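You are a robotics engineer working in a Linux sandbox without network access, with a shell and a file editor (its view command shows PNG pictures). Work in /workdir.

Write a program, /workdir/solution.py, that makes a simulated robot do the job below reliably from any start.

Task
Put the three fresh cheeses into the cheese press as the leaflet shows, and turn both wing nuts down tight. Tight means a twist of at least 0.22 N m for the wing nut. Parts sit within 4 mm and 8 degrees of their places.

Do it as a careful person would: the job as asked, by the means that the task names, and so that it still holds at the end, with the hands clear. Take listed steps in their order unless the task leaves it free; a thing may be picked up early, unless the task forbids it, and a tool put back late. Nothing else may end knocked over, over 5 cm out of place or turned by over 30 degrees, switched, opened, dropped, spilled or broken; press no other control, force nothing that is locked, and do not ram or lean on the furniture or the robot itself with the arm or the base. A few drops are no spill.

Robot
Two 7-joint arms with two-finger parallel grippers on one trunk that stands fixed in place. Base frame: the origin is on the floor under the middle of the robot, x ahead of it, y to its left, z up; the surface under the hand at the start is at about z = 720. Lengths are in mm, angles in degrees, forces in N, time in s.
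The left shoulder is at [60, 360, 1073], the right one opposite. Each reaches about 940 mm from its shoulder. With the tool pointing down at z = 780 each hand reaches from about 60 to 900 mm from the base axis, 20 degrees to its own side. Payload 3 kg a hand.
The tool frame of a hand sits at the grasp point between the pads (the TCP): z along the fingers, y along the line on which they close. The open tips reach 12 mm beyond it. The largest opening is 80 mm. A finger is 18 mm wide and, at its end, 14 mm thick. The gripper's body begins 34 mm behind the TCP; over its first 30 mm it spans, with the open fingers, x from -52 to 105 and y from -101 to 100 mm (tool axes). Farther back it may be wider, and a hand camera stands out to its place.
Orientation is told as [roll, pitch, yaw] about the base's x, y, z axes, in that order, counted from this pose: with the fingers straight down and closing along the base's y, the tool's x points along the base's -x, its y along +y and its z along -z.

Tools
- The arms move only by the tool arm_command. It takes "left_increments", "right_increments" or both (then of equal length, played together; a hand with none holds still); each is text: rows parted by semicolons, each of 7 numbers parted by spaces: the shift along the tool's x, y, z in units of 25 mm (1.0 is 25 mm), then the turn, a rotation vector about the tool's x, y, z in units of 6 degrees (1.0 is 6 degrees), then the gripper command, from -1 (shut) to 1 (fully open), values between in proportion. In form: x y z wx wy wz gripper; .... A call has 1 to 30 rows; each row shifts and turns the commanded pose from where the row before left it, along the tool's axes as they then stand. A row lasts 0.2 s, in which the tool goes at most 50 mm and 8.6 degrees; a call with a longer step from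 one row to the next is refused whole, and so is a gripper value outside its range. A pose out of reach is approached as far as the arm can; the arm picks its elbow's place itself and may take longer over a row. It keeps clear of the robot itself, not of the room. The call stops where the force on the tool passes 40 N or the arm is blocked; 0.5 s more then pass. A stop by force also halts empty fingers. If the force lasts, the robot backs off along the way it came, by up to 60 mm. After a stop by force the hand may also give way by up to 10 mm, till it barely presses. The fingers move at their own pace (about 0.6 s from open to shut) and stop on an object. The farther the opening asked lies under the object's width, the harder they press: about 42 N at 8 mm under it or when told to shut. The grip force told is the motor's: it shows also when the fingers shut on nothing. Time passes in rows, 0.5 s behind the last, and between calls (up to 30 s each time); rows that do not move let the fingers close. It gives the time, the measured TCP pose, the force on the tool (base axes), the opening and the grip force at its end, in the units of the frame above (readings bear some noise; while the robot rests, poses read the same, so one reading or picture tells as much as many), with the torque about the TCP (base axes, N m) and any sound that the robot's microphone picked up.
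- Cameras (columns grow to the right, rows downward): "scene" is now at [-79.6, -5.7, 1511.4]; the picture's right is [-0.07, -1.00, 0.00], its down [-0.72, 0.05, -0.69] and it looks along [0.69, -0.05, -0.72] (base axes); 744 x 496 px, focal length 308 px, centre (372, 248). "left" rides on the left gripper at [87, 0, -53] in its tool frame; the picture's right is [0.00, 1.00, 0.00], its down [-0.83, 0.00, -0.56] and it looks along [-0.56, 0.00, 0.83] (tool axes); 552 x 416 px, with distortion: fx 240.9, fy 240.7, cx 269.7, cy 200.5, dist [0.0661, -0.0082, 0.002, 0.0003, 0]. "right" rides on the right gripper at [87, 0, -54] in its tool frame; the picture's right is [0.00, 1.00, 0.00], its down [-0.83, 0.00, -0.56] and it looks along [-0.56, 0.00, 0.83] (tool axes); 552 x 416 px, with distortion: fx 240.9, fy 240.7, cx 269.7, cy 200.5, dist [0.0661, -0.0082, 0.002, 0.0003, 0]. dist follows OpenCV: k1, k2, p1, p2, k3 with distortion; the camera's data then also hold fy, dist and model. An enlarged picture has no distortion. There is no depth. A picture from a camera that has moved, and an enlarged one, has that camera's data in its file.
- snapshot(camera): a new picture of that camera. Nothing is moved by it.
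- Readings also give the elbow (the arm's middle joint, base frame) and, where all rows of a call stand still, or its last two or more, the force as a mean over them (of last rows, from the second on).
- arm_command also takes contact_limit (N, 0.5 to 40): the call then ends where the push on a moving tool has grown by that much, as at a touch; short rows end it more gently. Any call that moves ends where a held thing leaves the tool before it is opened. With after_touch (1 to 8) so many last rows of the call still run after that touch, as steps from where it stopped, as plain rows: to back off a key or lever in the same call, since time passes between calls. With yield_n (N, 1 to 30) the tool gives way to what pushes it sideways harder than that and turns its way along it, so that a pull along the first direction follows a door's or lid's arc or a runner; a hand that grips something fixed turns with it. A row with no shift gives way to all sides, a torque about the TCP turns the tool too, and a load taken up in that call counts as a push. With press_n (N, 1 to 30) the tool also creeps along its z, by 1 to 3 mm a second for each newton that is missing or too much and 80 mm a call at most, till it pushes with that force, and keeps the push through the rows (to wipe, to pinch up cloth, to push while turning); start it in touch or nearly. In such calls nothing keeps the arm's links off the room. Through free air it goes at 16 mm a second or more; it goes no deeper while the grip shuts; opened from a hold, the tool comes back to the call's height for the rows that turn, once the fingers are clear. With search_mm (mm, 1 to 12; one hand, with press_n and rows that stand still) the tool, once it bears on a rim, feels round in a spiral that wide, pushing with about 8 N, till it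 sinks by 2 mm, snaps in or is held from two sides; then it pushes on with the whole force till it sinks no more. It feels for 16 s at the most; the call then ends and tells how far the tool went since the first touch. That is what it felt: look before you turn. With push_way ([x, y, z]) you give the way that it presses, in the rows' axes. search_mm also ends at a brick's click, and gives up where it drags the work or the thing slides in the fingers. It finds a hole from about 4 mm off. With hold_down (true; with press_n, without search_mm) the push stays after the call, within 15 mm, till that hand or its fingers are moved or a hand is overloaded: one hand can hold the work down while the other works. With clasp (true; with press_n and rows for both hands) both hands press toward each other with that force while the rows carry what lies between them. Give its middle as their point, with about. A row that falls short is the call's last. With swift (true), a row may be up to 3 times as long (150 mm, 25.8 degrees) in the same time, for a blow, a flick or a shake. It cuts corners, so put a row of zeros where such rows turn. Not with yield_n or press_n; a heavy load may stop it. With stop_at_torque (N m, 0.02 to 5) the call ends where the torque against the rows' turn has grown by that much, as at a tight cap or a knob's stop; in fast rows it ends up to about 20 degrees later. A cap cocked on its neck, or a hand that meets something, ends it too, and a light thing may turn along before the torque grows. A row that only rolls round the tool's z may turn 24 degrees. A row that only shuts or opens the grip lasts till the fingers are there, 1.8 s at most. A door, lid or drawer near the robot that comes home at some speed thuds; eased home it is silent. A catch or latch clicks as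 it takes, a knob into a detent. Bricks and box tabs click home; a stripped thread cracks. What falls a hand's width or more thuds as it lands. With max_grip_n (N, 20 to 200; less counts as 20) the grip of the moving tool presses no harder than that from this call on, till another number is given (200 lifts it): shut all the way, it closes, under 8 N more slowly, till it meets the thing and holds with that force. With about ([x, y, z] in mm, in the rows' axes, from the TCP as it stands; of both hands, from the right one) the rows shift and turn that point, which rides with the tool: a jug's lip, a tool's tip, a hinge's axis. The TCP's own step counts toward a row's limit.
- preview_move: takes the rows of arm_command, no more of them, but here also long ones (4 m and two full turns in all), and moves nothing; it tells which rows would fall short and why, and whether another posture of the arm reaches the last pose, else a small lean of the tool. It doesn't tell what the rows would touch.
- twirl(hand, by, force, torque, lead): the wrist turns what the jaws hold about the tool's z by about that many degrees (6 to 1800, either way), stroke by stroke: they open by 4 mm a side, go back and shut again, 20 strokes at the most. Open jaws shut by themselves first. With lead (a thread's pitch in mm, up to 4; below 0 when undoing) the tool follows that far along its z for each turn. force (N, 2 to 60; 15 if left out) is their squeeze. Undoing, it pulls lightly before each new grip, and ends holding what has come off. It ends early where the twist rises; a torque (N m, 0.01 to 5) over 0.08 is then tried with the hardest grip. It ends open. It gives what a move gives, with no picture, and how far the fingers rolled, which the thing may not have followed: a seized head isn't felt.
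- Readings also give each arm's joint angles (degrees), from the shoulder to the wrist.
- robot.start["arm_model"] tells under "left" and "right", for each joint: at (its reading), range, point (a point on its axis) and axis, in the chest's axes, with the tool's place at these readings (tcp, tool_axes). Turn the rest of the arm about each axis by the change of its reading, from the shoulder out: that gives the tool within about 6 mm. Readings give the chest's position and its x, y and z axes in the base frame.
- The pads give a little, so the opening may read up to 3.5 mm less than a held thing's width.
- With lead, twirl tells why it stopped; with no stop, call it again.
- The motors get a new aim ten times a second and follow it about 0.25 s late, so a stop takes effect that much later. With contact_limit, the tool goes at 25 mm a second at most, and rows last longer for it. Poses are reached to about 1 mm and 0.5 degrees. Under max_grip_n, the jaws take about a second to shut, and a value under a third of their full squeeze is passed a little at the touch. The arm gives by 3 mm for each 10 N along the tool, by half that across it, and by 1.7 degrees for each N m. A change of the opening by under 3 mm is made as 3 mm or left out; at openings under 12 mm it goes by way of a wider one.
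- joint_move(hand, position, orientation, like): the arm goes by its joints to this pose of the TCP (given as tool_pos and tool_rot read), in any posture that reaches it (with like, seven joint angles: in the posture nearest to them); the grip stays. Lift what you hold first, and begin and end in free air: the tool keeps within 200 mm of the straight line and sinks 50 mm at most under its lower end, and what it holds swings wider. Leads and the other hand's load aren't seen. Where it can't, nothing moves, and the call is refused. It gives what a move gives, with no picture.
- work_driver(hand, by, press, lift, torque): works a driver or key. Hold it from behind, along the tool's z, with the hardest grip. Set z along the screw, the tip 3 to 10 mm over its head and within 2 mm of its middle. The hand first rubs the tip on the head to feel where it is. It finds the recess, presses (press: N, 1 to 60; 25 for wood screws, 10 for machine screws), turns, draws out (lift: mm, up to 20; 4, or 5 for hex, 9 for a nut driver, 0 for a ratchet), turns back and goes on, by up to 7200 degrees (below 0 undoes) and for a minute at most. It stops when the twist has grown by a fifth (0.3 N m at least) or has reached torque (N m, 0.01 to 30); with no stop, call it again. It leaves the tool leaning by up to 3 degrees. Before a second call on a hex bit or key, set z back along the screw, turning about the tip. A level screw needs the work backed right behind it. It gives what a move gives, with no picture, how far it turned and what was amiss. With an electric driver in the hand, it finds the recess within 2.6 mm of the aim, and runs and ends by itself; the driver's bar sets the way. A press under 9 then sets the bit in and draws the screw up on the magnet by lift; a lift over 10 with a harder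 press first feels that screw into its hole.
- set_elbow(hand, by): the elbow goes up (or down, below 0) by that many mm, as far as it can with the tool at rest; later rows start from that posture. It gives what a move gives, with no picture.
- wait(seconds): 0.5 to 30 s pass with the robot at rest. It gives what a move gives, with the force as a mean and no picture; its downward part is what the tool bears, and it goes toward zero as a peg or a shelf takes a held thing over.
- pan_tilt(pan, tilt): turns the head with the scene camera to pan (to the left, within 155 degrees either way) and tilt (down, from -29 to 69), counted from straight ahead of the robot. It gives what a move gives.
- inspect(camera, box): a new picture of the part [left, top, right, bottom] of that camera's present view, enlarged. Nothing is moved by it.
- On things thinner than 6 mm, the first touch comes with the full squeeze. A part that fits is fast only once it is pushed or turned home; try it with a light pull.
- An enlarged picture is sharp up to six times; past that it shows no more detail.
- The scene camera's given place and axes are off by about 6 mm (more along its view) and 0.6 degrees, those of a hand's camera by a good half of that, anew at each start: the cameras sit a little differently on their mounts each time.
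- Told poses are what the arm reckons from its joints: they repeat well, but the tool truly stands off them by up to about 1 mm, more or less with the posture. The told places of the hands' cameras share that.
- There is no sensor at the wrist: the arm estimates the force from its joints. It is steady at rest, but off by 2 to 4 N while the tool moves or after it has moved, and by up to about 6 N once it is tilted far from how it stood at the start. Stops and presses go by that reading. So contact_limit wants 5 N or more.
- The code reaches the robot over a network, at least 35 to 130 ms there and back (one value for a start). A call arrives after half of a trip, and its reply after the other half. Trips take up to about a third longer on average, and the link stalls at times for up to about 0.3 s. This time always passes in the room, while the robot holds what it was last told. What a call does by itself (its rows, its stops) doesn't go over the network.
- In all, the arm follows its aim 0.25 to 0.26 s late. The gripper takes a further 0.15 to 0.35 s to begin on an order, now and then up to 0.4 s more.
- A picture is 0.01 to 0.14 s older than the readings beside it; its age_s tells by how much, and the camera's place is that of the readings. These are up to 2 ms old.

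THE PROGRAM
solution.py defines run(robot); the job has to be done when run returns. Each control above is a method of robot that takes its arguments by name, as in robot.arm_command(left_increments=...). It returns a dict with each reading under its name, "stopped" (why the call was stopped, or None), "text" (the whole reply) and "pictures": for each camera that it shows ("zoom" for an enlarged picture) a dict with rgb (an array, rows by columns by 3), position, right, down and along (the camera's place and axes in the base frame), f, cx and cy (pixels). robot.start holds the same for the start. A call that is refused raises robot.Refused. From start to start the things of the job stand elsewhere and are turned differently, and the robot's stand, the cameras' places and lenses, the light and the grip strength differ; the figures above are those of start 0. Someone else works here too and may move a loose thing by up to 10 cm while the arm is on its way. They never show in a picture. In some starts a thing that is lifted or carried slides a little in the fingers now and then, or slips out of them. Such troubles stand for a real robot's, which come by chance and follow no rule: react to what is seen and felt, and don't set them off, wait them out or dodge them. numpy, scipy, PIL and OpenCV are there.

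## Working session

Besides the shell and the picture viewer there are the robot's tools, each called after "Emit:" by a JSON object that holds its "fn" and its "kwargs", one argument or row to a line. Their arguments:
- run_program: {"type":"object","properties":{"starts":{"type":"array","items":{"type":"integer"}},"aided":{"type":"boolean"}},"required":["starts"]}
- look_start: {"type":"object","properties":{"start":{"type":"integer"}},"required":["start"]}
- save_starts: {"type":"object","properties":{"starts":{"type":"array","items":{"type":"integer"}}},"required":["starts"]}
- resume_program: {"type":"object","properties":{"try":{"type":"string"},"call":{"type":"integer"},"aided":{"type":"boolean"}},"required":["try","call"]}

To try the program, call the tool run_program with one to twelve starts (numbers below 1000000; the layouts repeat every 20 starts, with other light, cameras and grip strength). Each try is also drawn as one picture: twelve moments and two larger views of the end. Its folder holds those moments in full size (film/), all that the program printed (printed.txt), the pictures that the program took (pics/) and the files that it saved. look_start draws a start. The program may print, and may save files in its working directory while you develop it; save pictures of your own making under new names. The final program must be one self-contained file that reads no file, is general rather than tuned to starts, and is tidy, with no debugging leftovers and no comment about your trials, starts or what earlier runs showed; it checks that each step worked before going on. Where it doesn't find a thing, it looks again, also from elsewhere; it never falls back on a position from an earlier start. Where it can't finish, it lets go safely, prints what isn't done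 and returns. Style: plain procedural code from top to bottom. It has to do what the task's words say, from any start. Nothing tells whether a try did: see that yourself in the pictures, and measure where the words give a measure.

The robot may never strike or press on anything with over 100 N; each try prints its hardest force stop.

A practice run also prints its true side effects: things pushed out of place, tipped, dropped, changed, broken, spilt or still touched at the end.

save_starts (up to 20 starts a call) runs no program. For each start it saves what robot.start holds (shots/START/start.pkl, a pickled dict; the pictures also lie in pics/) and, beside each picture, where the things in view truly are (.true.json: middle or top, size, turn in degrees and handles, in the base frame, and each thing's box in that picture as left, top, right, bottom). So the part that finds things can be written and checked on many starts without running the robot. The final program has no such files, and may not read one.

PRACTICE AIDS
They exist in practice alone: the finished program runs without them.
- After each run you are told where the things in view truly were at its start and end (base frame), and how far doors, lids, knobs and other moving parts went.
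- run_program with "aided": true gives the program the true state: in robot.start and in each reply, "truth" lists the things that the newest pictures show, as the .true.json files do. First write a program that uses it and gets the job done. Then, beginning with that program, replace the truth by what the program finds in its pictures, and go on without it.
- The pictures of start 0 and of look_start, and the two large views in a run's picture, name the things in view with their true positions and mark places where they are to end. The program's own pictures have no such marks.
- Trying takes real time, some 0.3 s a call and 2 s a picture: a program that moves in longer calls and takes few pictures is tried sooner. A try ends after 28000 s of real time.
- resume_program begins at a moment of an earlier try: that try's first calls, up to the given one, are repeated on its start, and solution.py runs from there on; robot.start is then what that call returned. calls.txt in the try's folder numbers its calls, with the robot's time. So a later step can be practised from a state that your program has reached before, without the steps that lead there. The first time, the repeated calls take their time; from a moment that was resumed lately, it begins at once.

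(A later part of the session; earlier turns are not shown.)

View /workdir/a.png

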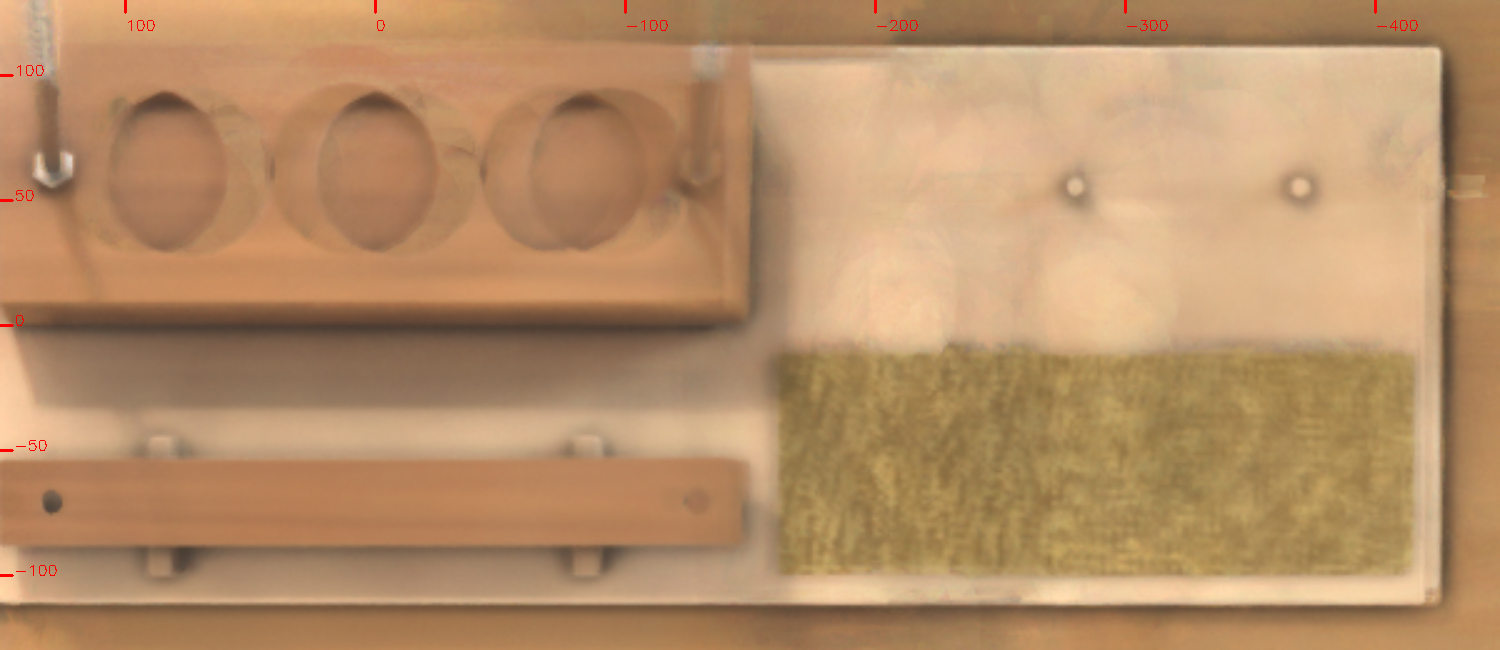

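```bash
cd /workdir; ls; wc -l src/*; cat mk.sh; cat src/p1_geometry.py src/p2_shapes.py
```

```text
a.png
all.txt
b.png
c.png
dev
m_scene.png
mk.sh
pics
runs
shots
solution.py
src
start0
   38 src/dbg.py
   23 src/e_data.py
   81 src/p1_geometry.py
  198 src/p2_shapes.py
  187 src/p3_motion.py
  259 src/p4_vision.py
   86 src/p5_find.py
  872 total
#!/bin/bash
# mk.sh [extra files]: builds solution.py from the parts plus the given extras
cd /workdir/src; cat p[0-9]*.py "$@" > ../solution.py; python3 -c "import ast;ast.parse(open('/workdir/solution.py').read())"
"""Fills the cheese press as its leaflet shows and turns both wing nuts down tight.

Poses are 4 x 4 matrices in the base frame; lengths are in mm and angles in degrees.
Every thing is found by fitting the edges of its shape to the cameras' pictures.
"""
from functools import lru_cache
from itertools import product
from types import SimpleNamespace

import cv2
import numpy as np
from numpy.linalg import inv, norm
from scipy.spatial.transform import Rotation

X, Y, Z = np.eye(3)
DOWN = np.diag([-1.0, 1.0, -1.0, 1.0])
HANDS = ("left", "right")
SIDE = {"left": 1, "right": -1}
OTHER = {"left": "right", "right": "left"}

world = SimpleNamespace()


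class Trouble(Exception):
    """A step did not work out."""


# ---------------------------------------------------------------- poses

def unit(vector):
    return vector / np.maximum(norm(vector, axis=-1, keepdims=True), 1e-9)


def shift(offset):
    pose = np.eye(4)
    pose[:3, 3] = offset
    return pose


def turn(vector):
    """The rotation about a vector by as many degrees as it is long."""
    pose = np.eye(4)
    pose[:3, :3] = cv2.Rodrigues(np.radians(vector))[0]
    return pose


def turn_about(point, vector):
    return shift(point) @ turn(vector) @ shift(-point)


def turn_of(pose):
    return Rotation.from_matrix(pose[:3, :3]).as_rotvec(degrees=True)


def turn_between(start, end):
    """The shortest rotation vector that takes one direction to another."""
    axis = np.cross(start, end)
    return unit(axis) * np.degrees(np.arctan2(norm(axis), start @ end))


def apply(pose, points):
    return np.asarray(points, float) @ pose[:3, :3].T + pose[:3, 3]


def heading(vector):
    return np.degrees(np.arctan2(vector[1], vector[0]))


def bearing(degrees):
    return turn(degrees * Z)[:3, 0]


def wrap(degrees, period=360):
    return (degrees + period / 2) % period - period / 2


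def lean(pose):
    """How far the pose's z axis is off the upright."""
    return norm(turn_between(Z, pose[:3, 2]))


# ---------------------------------------------------------------- shapes
# A shape's origin is the middle of its foot. Its edges are rows of a point and a direction,
# as seen from an eye; its gap tells how far points lie outside it.

RECESSES = (-78.0, 0.0, 78.0)
RODS = (-128.0, 128.0)
BED_TOP, RECESS_FLOOR, ROD_TOP = 32.0, 26.0, 144.0
MOULD_FLOOR = 6.0
HEIGHT = {"mould": 62.0, "cheese": 40.0, "follower": 42.0, "beam": 18.0, "nut": 22.0,
          "bed": BED_TOP, "board": 10.0, "leaflet": 265.0}
RADIUS = {"mould": 43.0, "cheese": 33.0, "follower": 34.0, "beam": 150.0, "nut": 24.0,
          "bed": 185.0, "board": 440.0, "leaflet": 270.0}
WING = np.array([(8.6, 2.7), (17, 5), (21, 14), (19, 22), (12.2, 22), (7.2, 11)])
WING_HALF = 1.8
FINGER_EDGES = np.array([
    [8.95, 9.45, 9.5, 9.16, 9.45, -5.55], [8.74, 14.51, 8.88, 9.15, 14.43, -6.0],
    [8.71, 8.03, -6.19, -9.17, 8.05, -6.17], [9.44, 7.86, -6.24, 10.22, 17.63, -22.44],
    [-8.92, 7.95, -6.03, -9.52, 16.2, -21.02], [9.19, 15.61, -6.04, 10.58, 24.0, -20.81],
    [8.54, 2.01, 9.62, 8.68, 12.5, 9.78], [8.74, 1.0, -5.55, 8.73, 7.0, -5.57],
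    [-9.01, 2.01, -5.49, -9.07, 7.0, -5.6]]).reshape(-1, 2, 3)
FINGER_BOXES = np.array([[-6, 0, 9, 6, 14, 12], [-9, 0, -6, 9, 14, 9], [-10, 4, -14, 10, 20, -6],
                         [-11, 10, -34, 11, 27, -14]], float).reshape(-1, 2, 3)
BODY_BOXES = np.array([[-19, -101, -110, 19, 101, -34], [-52, -17, -81, -19, 17, -44],
                       [75, -15, -83, 109, 15, -50], [19, -8, -100, 80, 8, -68],
                       [-42, -42, -260, 42, 42, -110]], float).reshape(-1, 2, 3)


def ring(radius, z, y=0.0, spacing=3.5):
    angle = np.linspace(0, 2 * np.pi, max(12, int(2 * np.pi * radius / spacing)), endpoint=False)
    cos, sin, zero = np.cos(angle), np.sin(angle), 0 * angle
    return np.c_[radius * cos, y + radius * sin, z + zero, -sin, cos, zero]


def line(start, end, spacing=3.5):
    start, along = np.array(start, float), np.subtract(end, start)
    count = max(2, int(norm(along) / spacing))
    share = (np.arange(count)[:, None] + 0.8) / (count + 0.6)
    return np.c_[start + share * along, np.tile(unit(along), (count, 1))]


def flanks(eye, radius, low, high, y=0.0, spacing=3.5):
    """The two outlines of an upright cylinder."""
    sight = eye[:2] - (0, y)
    half = np.arccos(min(1.0, radius / max(norm(sight), 1e-6)))
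    feet = [(radius * np.cos(a), y + radius * np.sin(a))
            for a in np.arctan2(sight[1], sight[0]) + np.array([half, -half])]
    return np.vstack([line((*foot, low), (*foot, high), spacing) for foot in feet])


def outline(corners, spacing):
    return np.vstack([line(a, b, spacing) for a, b in zip(corners, np.roll(corners, -1, axis=0))])


def block_edges(half_x, half_y, height):
    corners = np.array([(1, 1, 0), (-1, 1, 0), (-1, -1, 0), (1, -1, 0)]) * (half_x, half_y, 0)
    edges = [outline(corners + z * Z, 4) for z in (0, height)]
    return np.vstack(edges + [line(corner, corner + height * Z) for corner in corners])


@lru_cache(maxsize=None)
def fixed_edges(kind):
    if kind == "mould":
        edges = [ring(30, 62), ring(26.6, 62), ring(26.6, MOULD_FLOOR), ring(30, 3)]
    elif kind == "cheese":
        edges = [ring(22.5, 40), ring(25.5, 36), ring(25.5, 4), ring(22.5, 0)]
    elif kind == "follower":
        edges = [ring(26, 10), ring(26, 3), ring(12, 10), ring(12, 41, spacing=2), ring(11, 42)]
    elif kind == "beam":
        edges = [block_edges(16, 148, 18)] + [ring(4.7, 18, y, 1.3) for y in RODS]
    elif kind == "bed":
        edges = [block_edges(48, 148, BED_TOP)] + [ring(31, BED_TOP, y) for y in RECESSES]
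    elif kind == "nut":
        edges = [ring(radius, z, spacing=2) for radius in (9, 4.3) for z in (0, 11)]
        edges += [outline([(side * x, face * WING_HALF, z) for x, z in WING], 2)
                  for side in (1, -1) for face in (1, -1)]
    elif kind == "board":
        edges = [outline([(112, 425, 10), (-112, 425, 10), (-112, -425, 10), (112, -425, 10)], 8)]
    else:
        foot, up = np.array([-96.0, 0, 0]), np.array([138.0, 0, 265]) / 300
        edges = [line(foot + h * up - 200 * Y, foot + h * up + 200 * Y, 10) for h in (0, 10, 141, 273, 300)]
        edges += [line(foot + y * Y, foot + y * Y + 273 * up, 10) for y in (-210, -100, 0, 100, 210)]
    return np.vstack(edges)


def shape_edges(kind, eye):
    edges = [fixed_edges(kind)]
    if kind == "mould":
        edges += [flanks(eye, 30, 3, 62)]
    elif kind == "cheese":
        edges += [flanks(eye, 25.5, 4, 36)]
    elif kind == "follower":
        edges += [flanks(eye, 12, 10, 41, spacing=2.5), flanks(eye, 26, 3, 10)]
    elif kind == "nut":
        edges += [flanks(eye, 9, 0, 11, spacing=1.5)]
    elif kind == "bed":
        edges += [flanks(eye, 4, BED_TOP + 10, ROD_TOP - 2, y) for y in RODS]
    return np.vstack(edges)


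def box_gap(points, low, high):
    x, y, z = (np.maximum(low[i] - points[..., i], points[..., i] - high[i]) for i in range(3))
    outside = np.sqrt(np.maximum(x, 0) ** 2 + np.maximum(y, 0) ** 2 + np.maximum(z, 0) ** 2)
    return outside + np.minimum(np.maximum(np.maximum(x, y), z), 0)


def round_gap(points, heights, radii, y=0.0):
    z = points[..., 2]
    out = np.hypot(points[..., 0], points[..., 1] - y) - np.interp(z, heights, radii)
    up = np.maximum(heights[0] - z, z - heights[-1])
    return np.hypot(np.maximum(out, 0), np.maximum(up, 0)) + np.minimum(np.maximum(out, up), 0)


def shape_gap(kind, points):
    if kind == "mould":
        return np.maximum(round_gap(points, (0, 3, 62), (28, 30, 30)),
                          -round_gap(points, (MOULD_FLOOR, 99), (26.6, 26.6)))
    if kind == "cheese":
        return round_gap(points, (0, 4, 36, 40), (22.5, 25.5, 25.5, 22.5))
    if kind == "follower":
        return np.minimum(round_gap(points, (0, 3, 10), (24, 26, 26)),
                          round_gap(points, (5, 41, 42), (12, 12, 11)))
    if kind == "board":
        return box_gap(points, (-112, -425, -20), (112, 425, 10))
    half = np.abs(points * (1, 1, 0)) + points * Z
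    if kind == "beam":
        return np.maximum(box_gap(half, (-16, -148, 0), (16, 148, 18)),
                          -round_gap(half, (-9, 27), (4.7, 4.7), RODS[1]))
    if kind == "bed":
        gap = box_gap(half, (-48, -148, 0), (48, 148, BED_TOP))
        for y in RECESSES[1:]:
            gap = np.maximum(gap, -round_gap(half, (RECESS_FLOOR, 60), (31, 31), y))
        return np.minimum(gap, round_gap(half, (0, ROD_TOP), (4, 4), RODS[1]))
    if kind == "nut":
        sides = unit(np.roll(WING, -1, axis=0) - WING) @ [[0, -1], [1, 0]]
        wing = (half[..., ::2] @ sides.T - (sides * WING).sum(1)).max(-1)
        hub = np.maximum(round_gap(half, (0, 11), (9, 9)), -round_gap(half, (-9, 20), (4.3, 4.3)))
        return np.minimum(hub, np.maximum(wing, half[..., 1] - WING_HALF))
    face = (points - (-96, 0, 0)) @ unit(np.array([-265.0, 0, 138]))
    return np.maximum(face, box_gap(points, (-96, -210, 0), (96, 210, 265)))


@lru_cache(maxsize=None)
def inner_points(kind):
    """Points spread through the inside of a shape."""
    edges = fixed_edges(kind)[:, :3]
    points = np.random.default_rng(0).uniform(edges.min(0), edges.max(0), (8000, 3))
    if kind == "nut":
        points[::2, 1] /= 9
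    return points[shape_gap(kind, points) < -0.7][:150]


def finger_boxes(width):
    boxes = FINGER_BOXES + (0, width / 2, 0)
    return np.concatenate([boxes, np.sort(boxes * (1, -1, 1), axis=1)])


def finger_edges(width):
    return np.vstack([line(*(ends + width / 2 * Y) * (1, side, 1), 1.5)
                      for ends in FINGER_EDGES for side in (1, -1)])


def box_skin(boxes, spacing):
    """Points that cover the faces of boxes."""
    skins = []
    for low, high in boxes:
        ticks = [np.linspace(a, b, int(np.ceil((b - a) / spacing)) + 1) for a, b in zip(low, high)]
        grid = np.stack(np.meshgrid(*ticks), axis=-1).reshape(-1, 3)
        skins.append(grid[(np.isclose(grid, low) | np.isclose(grid, high)).any(1)])
    return np.vstack(skins)


@lru_cache(maxsize=None)
def hand_skin(width):
    """Points on the fingers, and points on the rest of the hand."""
    return (box_skin(finger_boxes(width), 7),
            np.vstack([box_skin(BODY_BOXES[:-1], 10), box_skin(BODY_BOXES[-1:], 25)]))


def make_thing(kind, pose):
    return SimpleNamespace(kind=kind, pose=pose, placed=False, hand=None, grasp=None)


def middle(kind, pose):
    return apply(pose, HEIGHT[kind] / 2 * Z)


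def gap_to(thing, points):
    return shape_gap(thing.kind, apply(inv(thing.pose), points))


def things_of(kind, placed=None):
    return [thing for thing in world.things if thing.kind == kind and placed in (None, thing.placed)]


def forget(thing):
    world.things = [other for other in world.things if other is not thing]
```

```bash
cd /workdir; cat src/p3_motion.py src/p4_vision.py
```

```text
# ---------------------------------------------------------------- arms

SHOULDER = {hand: np.array([60.0, 360.0 * SIDE[hand], 1073.0]) for hand in HANDS}
LONGEST_STRETCH = 712.0
WRIST_MIDDLE, WRIST_TRAVEL = 45.0, 164.0


def command(name, **arguments):
    """Calls the robot and keeps its newest readings."""
    try:
        reply = getattr(world.robot, name)(**arguments)
    except world.robot.Refused as refusal:
        raise Trouble(f"the robot refused {name}: {refusal}")
    if "left_tool_pos" in reply:
        world.reading = reply
        for thing in world.things:
            if thing.hand:
                thing.pose = tool(thing.hand) @ thing.grasp
    return reply


def tool(hand):
    pose = shift(world.reading[hand + "_tool_pos"])
    pose[:3, :3] = Rotation.from_euler("xyz", world.reading[hand + "_tool_rot"], degrees=True).as_matrix()
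    return pose @ DOWN


def opening(hand):
    return world.reading[hand + "_gripper_width"]


def load_of(hand):
    return next((thing for thing in world.things if thing.hand == hand), None)


def attitude(hand, pose):
    """The tool's swing from straight down, its yaw, and the wrist's roll from the middle of its travel."""
    swing = turn_between(-Z, pose[:3, 2])
    easy = heading(pose[:3, 3] - SHOULDER[hand]) - SIDE[hand] * WRIST_MIDDLE
    roll = wrap(heading(-(turn(-swing) @ pose)[:3, 0]) - easy)
    return swing, easy + roll, roll


def wrist(hand, pose):
    """Where the wrist's middle lies for a pose of the tool."""
    back = apply(pose, -207 * Z)
    inward = apply(turn(turn_between(-Z, pose[:3, 2])), unit((SHOULDER[hand] - back) * (1, 1, 0)))
    return back + 88 * inward


def stretch(hand, pose):
    return norm(wrist(hand, pose) - SHOULDER[hand])


def glide(hand, start, end, step=40.0, angle=8.0):
    """Poses along a straight line, eased at both ends, that keep the wrist within its travel."""
    (swing, yaw, _), (last_swing, last_yaw, _) = attitude(hand, start), attitude(hand, end)
    way = end[:3, 3] - start[:3, 3]
    count = int(np.ceil(max(norm(way) / step, (norm(last_swing - swing) + abs(last_yaw - yaw)) / angle)))
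    weights = np.r_[0.5, np.ones(count - 1), 0.5] if count > 2 else np.ones(max(count, 1))
    return [shift(start[:3, 3] + share * way) @ turn(swing + share * (last_swing - swing))
            @ turn((yaw + share * (last_yaw - yaw)) * Z) @ DOWN
            for share in np.cumsum(weights) / weights.sum()]


def rows_along(hand, poses):
    grip = world.jaws[hand] / 40 - 1
    steps = [inv(a) @ b for a, b in zip(poses, poses[1:])]
    rows = [(*step[:3, 3] / 25, *turn_of(step) / 6, grip) for step in steps]
    return {hand + "_increments": ";".join(" ".join(f"{value:.4f}" for value in row) for row in rows)}


def follow(hand, path, **options):
    """Plays a list of poses; returns why the arm stopped early, or None."""
    poses = [tool(hand)] + path
    for first in range(0, len(path), 30):
        stopped = command("arm_command", **rows_along(hand, poses[first:first + 31]), **options)["stopped"]
        if stopped:
            return stopped
    return None


def move(hand, goal, step=40.0, **options):
    return follow(hand, glide(hand, tool(hand), goal, step), **options)


def settle(hand, goal, within=0.35):
    """Steps up to a pose until the arm reads as standing on it."""
    for _ in range(4):
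        error = inv(tool(hand)) @ goal
        if norm(error[:3, 3]) < within and norm(turn_of(error)) < 0.6 * within:
            break
        move(hand, goal, 10)


def in_reach(hand, goals):
    """Asks the robot whether the arm can pass through these poses."""
    poses = [tool(hand)]
    for goal in goals:
        poses += glide(hand, poses[-1], goal, 400, 50)
    poses = poses if len(poses) <= 31 else poses[:1] + poses[:0:-2][::-1]
    try:
        return "fall short" not in command("preview_move", **rows_along(hand, poses))["text"]
    except Trouble:
        return False


def set_jaws(hand, width, force=200):
    world.jaws[hand] = width
    command("arm_command", **rows_along(hand, [np.eye(4)] * 4), max_grip_n=force)


# ---------------------------------------------------------------- room for the hand

def gaps_around(points, ignore=()):
    """The least gap from some points to the table and to each thing near them."""
    gaps = [points[:, 2].min() - world.table]
    for thing in world.things:
        if thing.hand is None and not any(thing is other for other in ignore):
            near = norm(points - middle(thing.kind, thing.pose), axis=1) < RADIUS[thing.kind] + 40
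            near &= points[:, 2] < world.table + {"board": 50, "leaflet": 305}.get(thing.kind, 200)
            if near.any():
                gaps.append(gap_to(thing, points[near]).min())
    return np.array(gaps)


def pose_cost(hand, pose, width, ignore=(), finger_room=1.0):
    """How awkward a pose is for a hand: infinite where it is out of reach or would touch something."""
    swing, _, roll = attitude(hand, pose)
    spare_reach, spare_roll = LONGEST_STRETCH - stretch(hand, pose), WRIST_TRAVEL - 12 - abs(roll)
    if spare_reach < 0 or spare_roll < 0 or wrist(hand, pose)[2] < world.table + 90:
        return np.inf
    fingers, body = (apply(pose, skin) for skin in hand_skin(round(width)))
    finger_gaps, body_gaps = gaps_around(fingers, ignore), gaps_around(body)
    if finger_gaps.min() < finger_room or body_gaps.min() < 4:
        return np.inf
    low = body[body[:, 2] < world.table + 220]
    beyond = np.max(np.abs(apply(inv(world.middle), low)[:, :2] - (-100, 0)) - (230, 560), initial=0)
    return (np.exp(-finger_gaps / 3).sum() + 4 * np.exp(-body_gaps / 7).sum() + beyond / 40
            + np.exp(-spare_reach / 12) + np.exp(-spare_roll / 20) + abs(roll) / 600 + (norm(swing) / 50) ** 2)


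def free_room(hand, pose, ignore=()):
    """The least gap between the hand, with what it holds, and the things around."""
    points = list(hand_skin(round(opening(hand))))
    load = load_of(hand)
    if load:
        points.append(apply(load.grasp, fixed_edges(load.kind)[:, :3]))
    return gaps_around(apply(pose, np.vstack(points)), ignore).min()


def route(hand, goal):
    """The corners of the lowest way to a pose that passes over everything."""
    start = tool(hand)
    wanted = min(14, free_room(hand, start) - 1, free_room(hand, goal) - 1)
    lowest = max(start[2, 3], goal[2, 3])
    if norm((goal - start)[:2, 3]) > 30:
        lowest = max(lowest, world.table + (125 if load_of(hand) else 105))
    for height in np.arange(lowest, max(lowest + 1, world.table + 320), 15):
        corners = [shift((height - pose[2, 3]) * Z) @ pose for pose in (start, goal)]
        if all(free_room(hand, pose) >= wanted for pose in glide(hand, *corners, 20, 10)):
            break
    return corners + [goal]


def travel(hand, goal):
    """Brings the hand through free air to a pose."""
    for _ in range(2):
        path = [tool(hand)]
        for corner in route(hand, goal):
            if not np.allclose(corner, path[-1], atol=1e-3):
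                path += glide(hand, path[-1], corner, 30 if load_of(hand) else 40)
        stopped = follow(hand, path[1:])
        error = inv(tool(hand)) @ goal
        if norm(error[:3, 3]) < 5 and norm(turn_of(error)) < 3:
            return
        if stopped:
            move(hand, shift(30 * Z) @ tool(hand))
    raise Trouble(f"the {hand} hand does not get to its place")


def park(hand):
    goal = shift((430, 500 * SIDE[hand], 1020)) @ DOWN
    if norm((goal - tool(hand))[:3, 3]) > 10:
        travel(hand, goal)


# ---------------------------------------------------------------- pictures

def told_pose(picture):
    pose = shift(picture["position"])
    pose[:3, :3] = Rotation.from_matrix(np.array([picture[axis] for axis in ("right", "down", "along")]).T).as_matrix()
    return pose


def make_view(picture, pose):
    light = np.sqrt(picture["rgb"].astype(np.float32) + 2)
    light *= 10 / np.median(light)
    smooth = cv2.GaussianBlur(light, (0, 0), 1.2)
    slopes = [cv2.Sobel(smooth, cv2.CV_32F, *axis, scale=1 / 8) for axis in ((1, 0), (0, 1))]
    return SimpleNamespace(pose=pose, eye=pose[:3, 3], f=picture["f"], rgb=picture["rgb"], light=light, slopes=slopes,
                           centre=np.array([picture["cx"], picture["cy"]]) - 0.5,
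                           size=np.array(light.shape[1::-1]), hands=[], maps={})


def picture_of(camera, point, radius):
    """An enlarged picture of what lies within a radius of a point."""
    lens = world.lens[camera]
    carrier = tool(camera) if camera in HANDS else np.eye(4)
    local = apply(inv(carrier @ world.mount[camera]), point)
    slope = local[:2] / max(local[2], 1)
    square, (k1, k2) = slope @ slope, lens.get("dist", (0, 0))[:2]
    pixel = np.array([lens["cx"], lens["cy"]]) + lens["f"] * slope * (1 + k1 * square + k2 * square ** 2)
    size = np.array(lens["rgb"].shape[1::-1])
    half = size * np.clip(lens["f"] * radius * np.sqrt(1 + square) / max(local[2], 1) / size[1], 1 / 14, 0.5)
    pixel = np.clip(pixel, half, size - half)
    box = [int(round(value)) for value in (*pixel - half, *pixel + half)]
    picture = command("inspect", camera=camera, box=box)["pictures"]["zoom"]
    view = make_view(picture, told_pose(picture) @ world.correction[camera])
    view.hands = [(inv(tool(hand)), opening(hand)) for hand in HANDS]
    return view


def project(view, points):
    local = (points - view.eye) @ view.pose[:3, :3]
    return local[..., :2] / np.maximum(local[..., 2:], 1) * view.f + view.centre


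def on_level(view, pixel, height):
    """The point at a height that shows at a pixel."""
    sight = view.pose[:3, :3] @ np.append((pixel - view.centre) / view.f, 1)
    return view.eye + sight * (height - view.eye[2]) / sight[2]


def in_picture(view, pixels, margin=3):
    return ((pixels > margin) & (pixels < view.size - margin)).all(-1)


def sample(image, pixels):
    pixels = pixels.astype(np.float32)
    return cv2.remap(image, pixels[..., 0], pixels[..., 1], cv2.INTER_LINEAR, borderMode=cv2.BORDER_REPLICATE)


def facing_edges(kind, pose, view):
    """The edges of a shape that the shape itself does not hide, in its own frame."""
    eye = apply(inv(pose), view.eye)
    edges = shape_edges(kind, eye)
    steps = np.r_[0.4, 0.8, 1.5:12:1.5, 12:(30 if kind == "nut" else 70):2.5]
    rays = edges[:, None, :3] + unit(eye - edges[:, None, :3]) * steps[:, None]
    return edges[shape_gap(kind, rays).min(1) > -0.1]


def unhidden(points, view, ignore=()):
    """Which points neither a known thing nor a hand hides."""
    rays = points[:, None] + unit(view.eye - points[:, None]) * np.r_[1:30:2, 30:110:4, 110:200:8][:, None]
    short = norm(rays - points[:, None], axis=-1) < norm(view.eye - points, axis=-1)[:, None] - 35
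    hidden = np.zeros(rays.shape[:2], bool)
    for thing in world.things:
        if thing.kind != "board" and not any(thing is other for other in ignore):
            near = norm(rays - middle(thing.kind, thing.pose), axis=-1) < RADIUS[thing.kind] + 2
            hidden[near] |= gap_to(thing, rays[near]) < 0.6
    for frame, width in view.hands:
        local = apply(frame, rays)
        near = short & (box_gap(local, (-55, -105, -260), (112, 105, 14)) < 0)
        if near.any():
            boxes = (*finger_boxes(width), *BODY_BOXES)
            hidden[near] |= np.min([box_gap(local[near], *box) for box in boxes], axis=0) < 1
    return ~hidden.any(1)


def seen_edges(kind, pose, view, ignore=()):
    edges = facing_edges(kind, pose, view)
    edges = edges[in_picture(view, project(view, apply(pose, edges[:, :3])))]
    return edges[unhidden(apply(pose, edges[:, :3]), view, ignore)]


def edge_offsets(view, pixels, normals, span):
    """How many pixels along its normal the best edge lies from each pixel, and how clear it is."""
    steps = np.arange(-span - 1, span + 2.0)
    spots = pixels[:, None] + normals[:, None] * steps[:, None]
    dx, dy = (sample(slope, spots) for slope in view.slopes)
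    nx, ny = normals[:, None, None, 0], normals[:, None, None, 1]
    power = np.sqrt(np.maximum(((dx * nx + dy * ny) ** 2 - 2 * (dx * ny - dy * nx) ** 2).sum(-1), 0))
    peaks = (power[:, 1:-1] >= power[:, :-2]) & (power[:, 1:-1] > power[:, 2:])
    merit = peaks * np.sqrt(power[:, 1:-1]) * np.exp(-1.5 * (steps[1:-1] / span) ** 2)
    best = merit.argmax(1) + 1
    before, top, after = (power[np.arange(len(best)), best + i] for i in (-1, 0, 1))
    offsets = steps[best] + np.clip(0.5 * (before - after) / np.minimum(before - 2 * top + after, -1e-6), -0.5, 0.5)
    return offsets, (merit.max(1) > 0) * (top > 0.05) * top / (top + 0.1)


def edge_errors(view, pose, edges, span):
    """For each edge point: its miss in mm, how that changes as the point moves, and its weight."""
    points = apply(pose, edges[:, :3])
    pixels = project(view, points)
    along = unit(project(view, points + 0.1 * edges[:, 3:] @ pose[:3, :3].T) - pixels)
    normals = along @ [[0, 1], [-1, 0]]
    rates = np.stack([((project(view, points + 0.1 * axis) - pixels) * normals).sum(1) * 10 for axis in (X, Y, Z)], 1)
    scale = np.maximum(norm(rates, axis=1), 1e-6)
    offsets, weights = edge_offsets(view, pixels, normals, max(2, int(round(span * np.median(scale)))))
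    return points, offsets / scale, rates / scale[:, None], weights


def fit_edges(edges_for, pose, pivot, views, spread, spans):
    """Moves a pose until its edges lie on those of the pictures.

    spread tells how far the pose may be off: three shifts, then three turns about the pivot.
    Returns the pose and the share of its edges that the pictures bear out.
    """
    start, change, stiffness = pose, np.zeros(6), np.diag(0.1 / np.square(spread))
    for index, span in enumerate(spans):
        if index % 3 == 0:
            edges = [edges_for(pose, view) for view in views]
        parts = [edge_errors(view, pose, seen, span) for view, seen in zip(views, edges) if len(seen) > 5]
        if not parts:
            return start, 0.0
        points, misses, rates, weights = (np.concatenate(part) for part in zip(*parts))
        rates = np.c_[rates, np.radians(np.cross(points - pivot - change[:3], rates))]
        step = np.zeros(6)
        for _ in range(6):
            trust = weights ** 2 / (1 + ((misses - rates @ step) / (span / 4)) ** 2)
            step = np.linalg.solve(rates.T @ (rates * trust[:, None]) + stiffness,
                                   rates.T @ (trust * misses) - stiffness @ change)
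        pose = shift(step[:3]) @ turn_about(pivot + change[:3], step[3:]) @ pose
        change += step
    agreed = np.minimum(1.6 * weights, 1) * np.exp(-((misses - rates @ step) / (0.6 * spans[-1])) ** 2)
    return pose, agreed.sum() / (len(agreed) + 10)


def refine(kind, pose, views, spread=(4, 4, 4, 10, 10, 10), ignore=(), spans=(3, 2.5, 2, 1.5, 1.2, 1, 0.8, 0.8)):
    return fit_edges(lambda at, view: seen_edges(kind, at, view, ignore), pose, middle(kind, pose), views, spread, spans)


def edge_maps(view, shrink):
    """Where a shrunk picture has edges, in each of twelve directions, and where it has small brassy patches."""
    if shrink not in view.maps:
        small = cv2.resize(view.light, None, fx=1 / shrink, fy=1 / shrink, interpolation=cv2.INTER_AREA)
        small = cv2.GaussianBlur(small, (0, 0), 0.8)
        dx, dy = (cv2.Sobel(small, cv2.CV_32F, *axis, scale=1 / 8) for axis in ((1, 0), (0, 1)))
        xx, xy, yy = (cv2.GaussianBlur((a * b).sum(-1), (0, 0), 1.0) for a, b in ((dx, dx), (dx, dy), (dy, dy)))
        maps = []
        for angle in np.arange(12) * np.pi / 12:
            across = (xx + yy) / 2 - (xx - yy) / 2 * np.cos(2 * angle) - xy * np.sin(2 * angle)
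            power = np.sqrt(np.maximum(across - 5 * (xx + yy - across), 0))
            power = (power / (power + 0.15)).astype(np.float32)
            power = cv2.dilate(power, np.ones((3, 3), np.uint8)) / 2 + power / 2
            maps.append(power - 0.7 * cv2.GaussianBlur(power, (0, 0), 6))
        warmth = cv2.GaussianBlur(2 * np.log(small[..., 0] / small[..., 2]), (0, 0), 0.8)
        patch = cv2.morphologyEx(warmth, cv2.MORPH_TOPHAT, cv2.getStructuringElement(cv2.MORPH_ELLIPSE, (27, 27)))
        view.maps[shrink] = np.array(maps + [np.minimum(patch / 0.3, 1) * (warmth > 0.65)], np.float32)
    return view.maps[shrink]


def slide(kind, poses, view, reach, grain=1.0):
    """Slides the edges of each pose over the picture; returns (match, pose) with the best first."""
    centre = middle(kind, poses[0])
    scale = view.f / max(apply(inv(view.pose), centre)[2], 1)
    shrink = max(1.0, round(2 * scale * grain) / 2)
    square = centre + reach * np.array([X + Y, X - Y, Y - X, -X - Y])
    half = np.ceil(np.ptp(project(view, square), axis=0) / 2 / shrink).astype(int).clip(1, 150)
    maps = np.pad(edge_maps(view, shrink), ((0, 0), (2 * half[1],) * 2, (2 * half[0],) * 2))
    windows = np.lib.stride_tricks.sliding_window_view(maps, 2 * half[::-1] + 1, axis=(1, 2))

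    def response(layers, pixels):
        spots = np.round((pixels + 0.5) / shrink - 0.5).astype(int) + half
        inside = ((spots >= 0) & (spots < windows.shape[2:0:-1])).all(1)
        return windows[layers[inside], spots[inside, 1], spots[inside, 0]].sum(0) / (len(pixels) + 10)

    matches = []
    for pose in poses:
        edges = facing_edges(kind, pose, view)
        edges = edges[::len(edges) // 90 + 1]
        pixels = project(view, apply(pose, edges[:, :3]))
        along = project(view, apply(pose, edges[:, :3] + 0.1 * edges[:, 3:])) - pixels
        total = response(np.round(np.arctan2(along[:, 1], along[:, 0]) * 12 / np.pi).astype(int) % 12, pixels)
        if kind == "nut":
            pixels = project(view, apply(pose, inner_points(kind)[::2]))
            total = 0.6 * total + 0.35 * response(np.full(len(pixels), 12), pixels)
        best = np.array(np.unravel_index(total.argmax(), total.shape))[::-1] - half
        centre = middle(kind, pose)
        found = on_level(view, project(view, centre) + best * shrink, centre[2])
        matches.append((total.max(), shift(found - centre) @ pose))
    return sorted(matches, key=lambda match: -match[0])


def calibrate(hand):
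    """Finds how the hand's camera truly sits, from the edges of the fingers."""
    views = []
    for width, spots in ((80, ((50, 34), (-50, 34))), (45, ((0, 48),)), (10, ((0, 30),))):
        set_jaws(hand, width)
        for y, radius in spots:
            view = picture_of(hand, apply(tool(hand), (0, y, -8)), radius)
            view.pose = world.mount[hand]
            view.eye, view.edges = view.pose[:3, 3], finger_edges(opening(hand))
            views.append(view)

    def edges_for(pose, view):
        return view.edges[in_picture(view, project(view, apply(pose, view.edges[:, :3])))]

    fits = [fit_edges(edges_for, shift(start), views[0].eye, views, (4, 4, 4, 0.25, 0.25, 0.25),
                      (3, 3, 2, 1.5, 1, 0.7, 0.5, 0.5, 0.4))
            for start in (0 * X, *(3 * np.array(corner) for corner in product((1, -1), repeat=3)))]
    pose, score = max(fits, key=lambda fit: fit[1])
    world.correction[hand] = inv(world.mount[hand]) @ inv(pose) @ world.mount[hand]
    return score


def look(hand, point, radius, distance, direction=Z):
    """Brings the hand's camera to look at a point from about a direction, and takes the picture."""
    sight = apply(turn(-22 * Y), Z)
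    inward = unit((SHOULDER[hand] - point) * (1, 1, 0))
    _, yaw_now, _ = attitude(hand, tool(hand))
    options = []
    for pull, farther in product((0, 0.25, 0.5, 0.9), (0, 50)):
        way = unit(unit(direction) + pull * inward)
        for yaw in range(0, 360, 20):
            pose = turn(yaw * Z) @ DOWN
            pose = turn(turn_between(apply(pose, sight), -way)) @ pose
            pose = shift(point + (distance + farther) * way) @ pose @ shift(-world.mount[hand][:3, 3])
            swing, yaw, _ = attitude(hand, pose)
            options.append((3 * pull + farther / 50 + abs(yaw - yaw_now) / 300, pose, norm(swing)))
    ranked = []
    for cost, pose, swing in sorted(options, key=lambda option: option[0] + (option[2] / 50) ** 2):
        if len(ranked) < 12:
            cost += pose_cost(hand, pose, opening(hand), finger_room=20)
            ranked += [(cost, pose)] * bool(np.isfinite(cost))
    for _, pose in sorted(ranked, key=lambda option: option[0]):
        if in_reach(hand, route(hand, pose)):
            travel(hand, pose)
            return picture_of(hand, point, radius)
    raise Trouble(f"the {hand} hand finds no place to look from")


def begin(robot):
    world.robot, world.reading, world.things = robot, robot.start, []
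    world.jaws = {hand: 80.0 for hand in HANDS}
    world.table = 720.0
    world.middle = shift((770, 0, world.table))
    world.lens, world.mount, world.correction = {}, {}, {}
    for camera in (*HANDS, "scene"):
        world.lens[camera] = command("snapshot", camera=camera)["pictures"][camera]
        carrier = tool(camera) if camera in HANDS else np.eye(4)
        world.mount[camera] = inv(carrier) @ told_pose(world.lens[camera])
        world.correction[camera] = np.eye(4)
```

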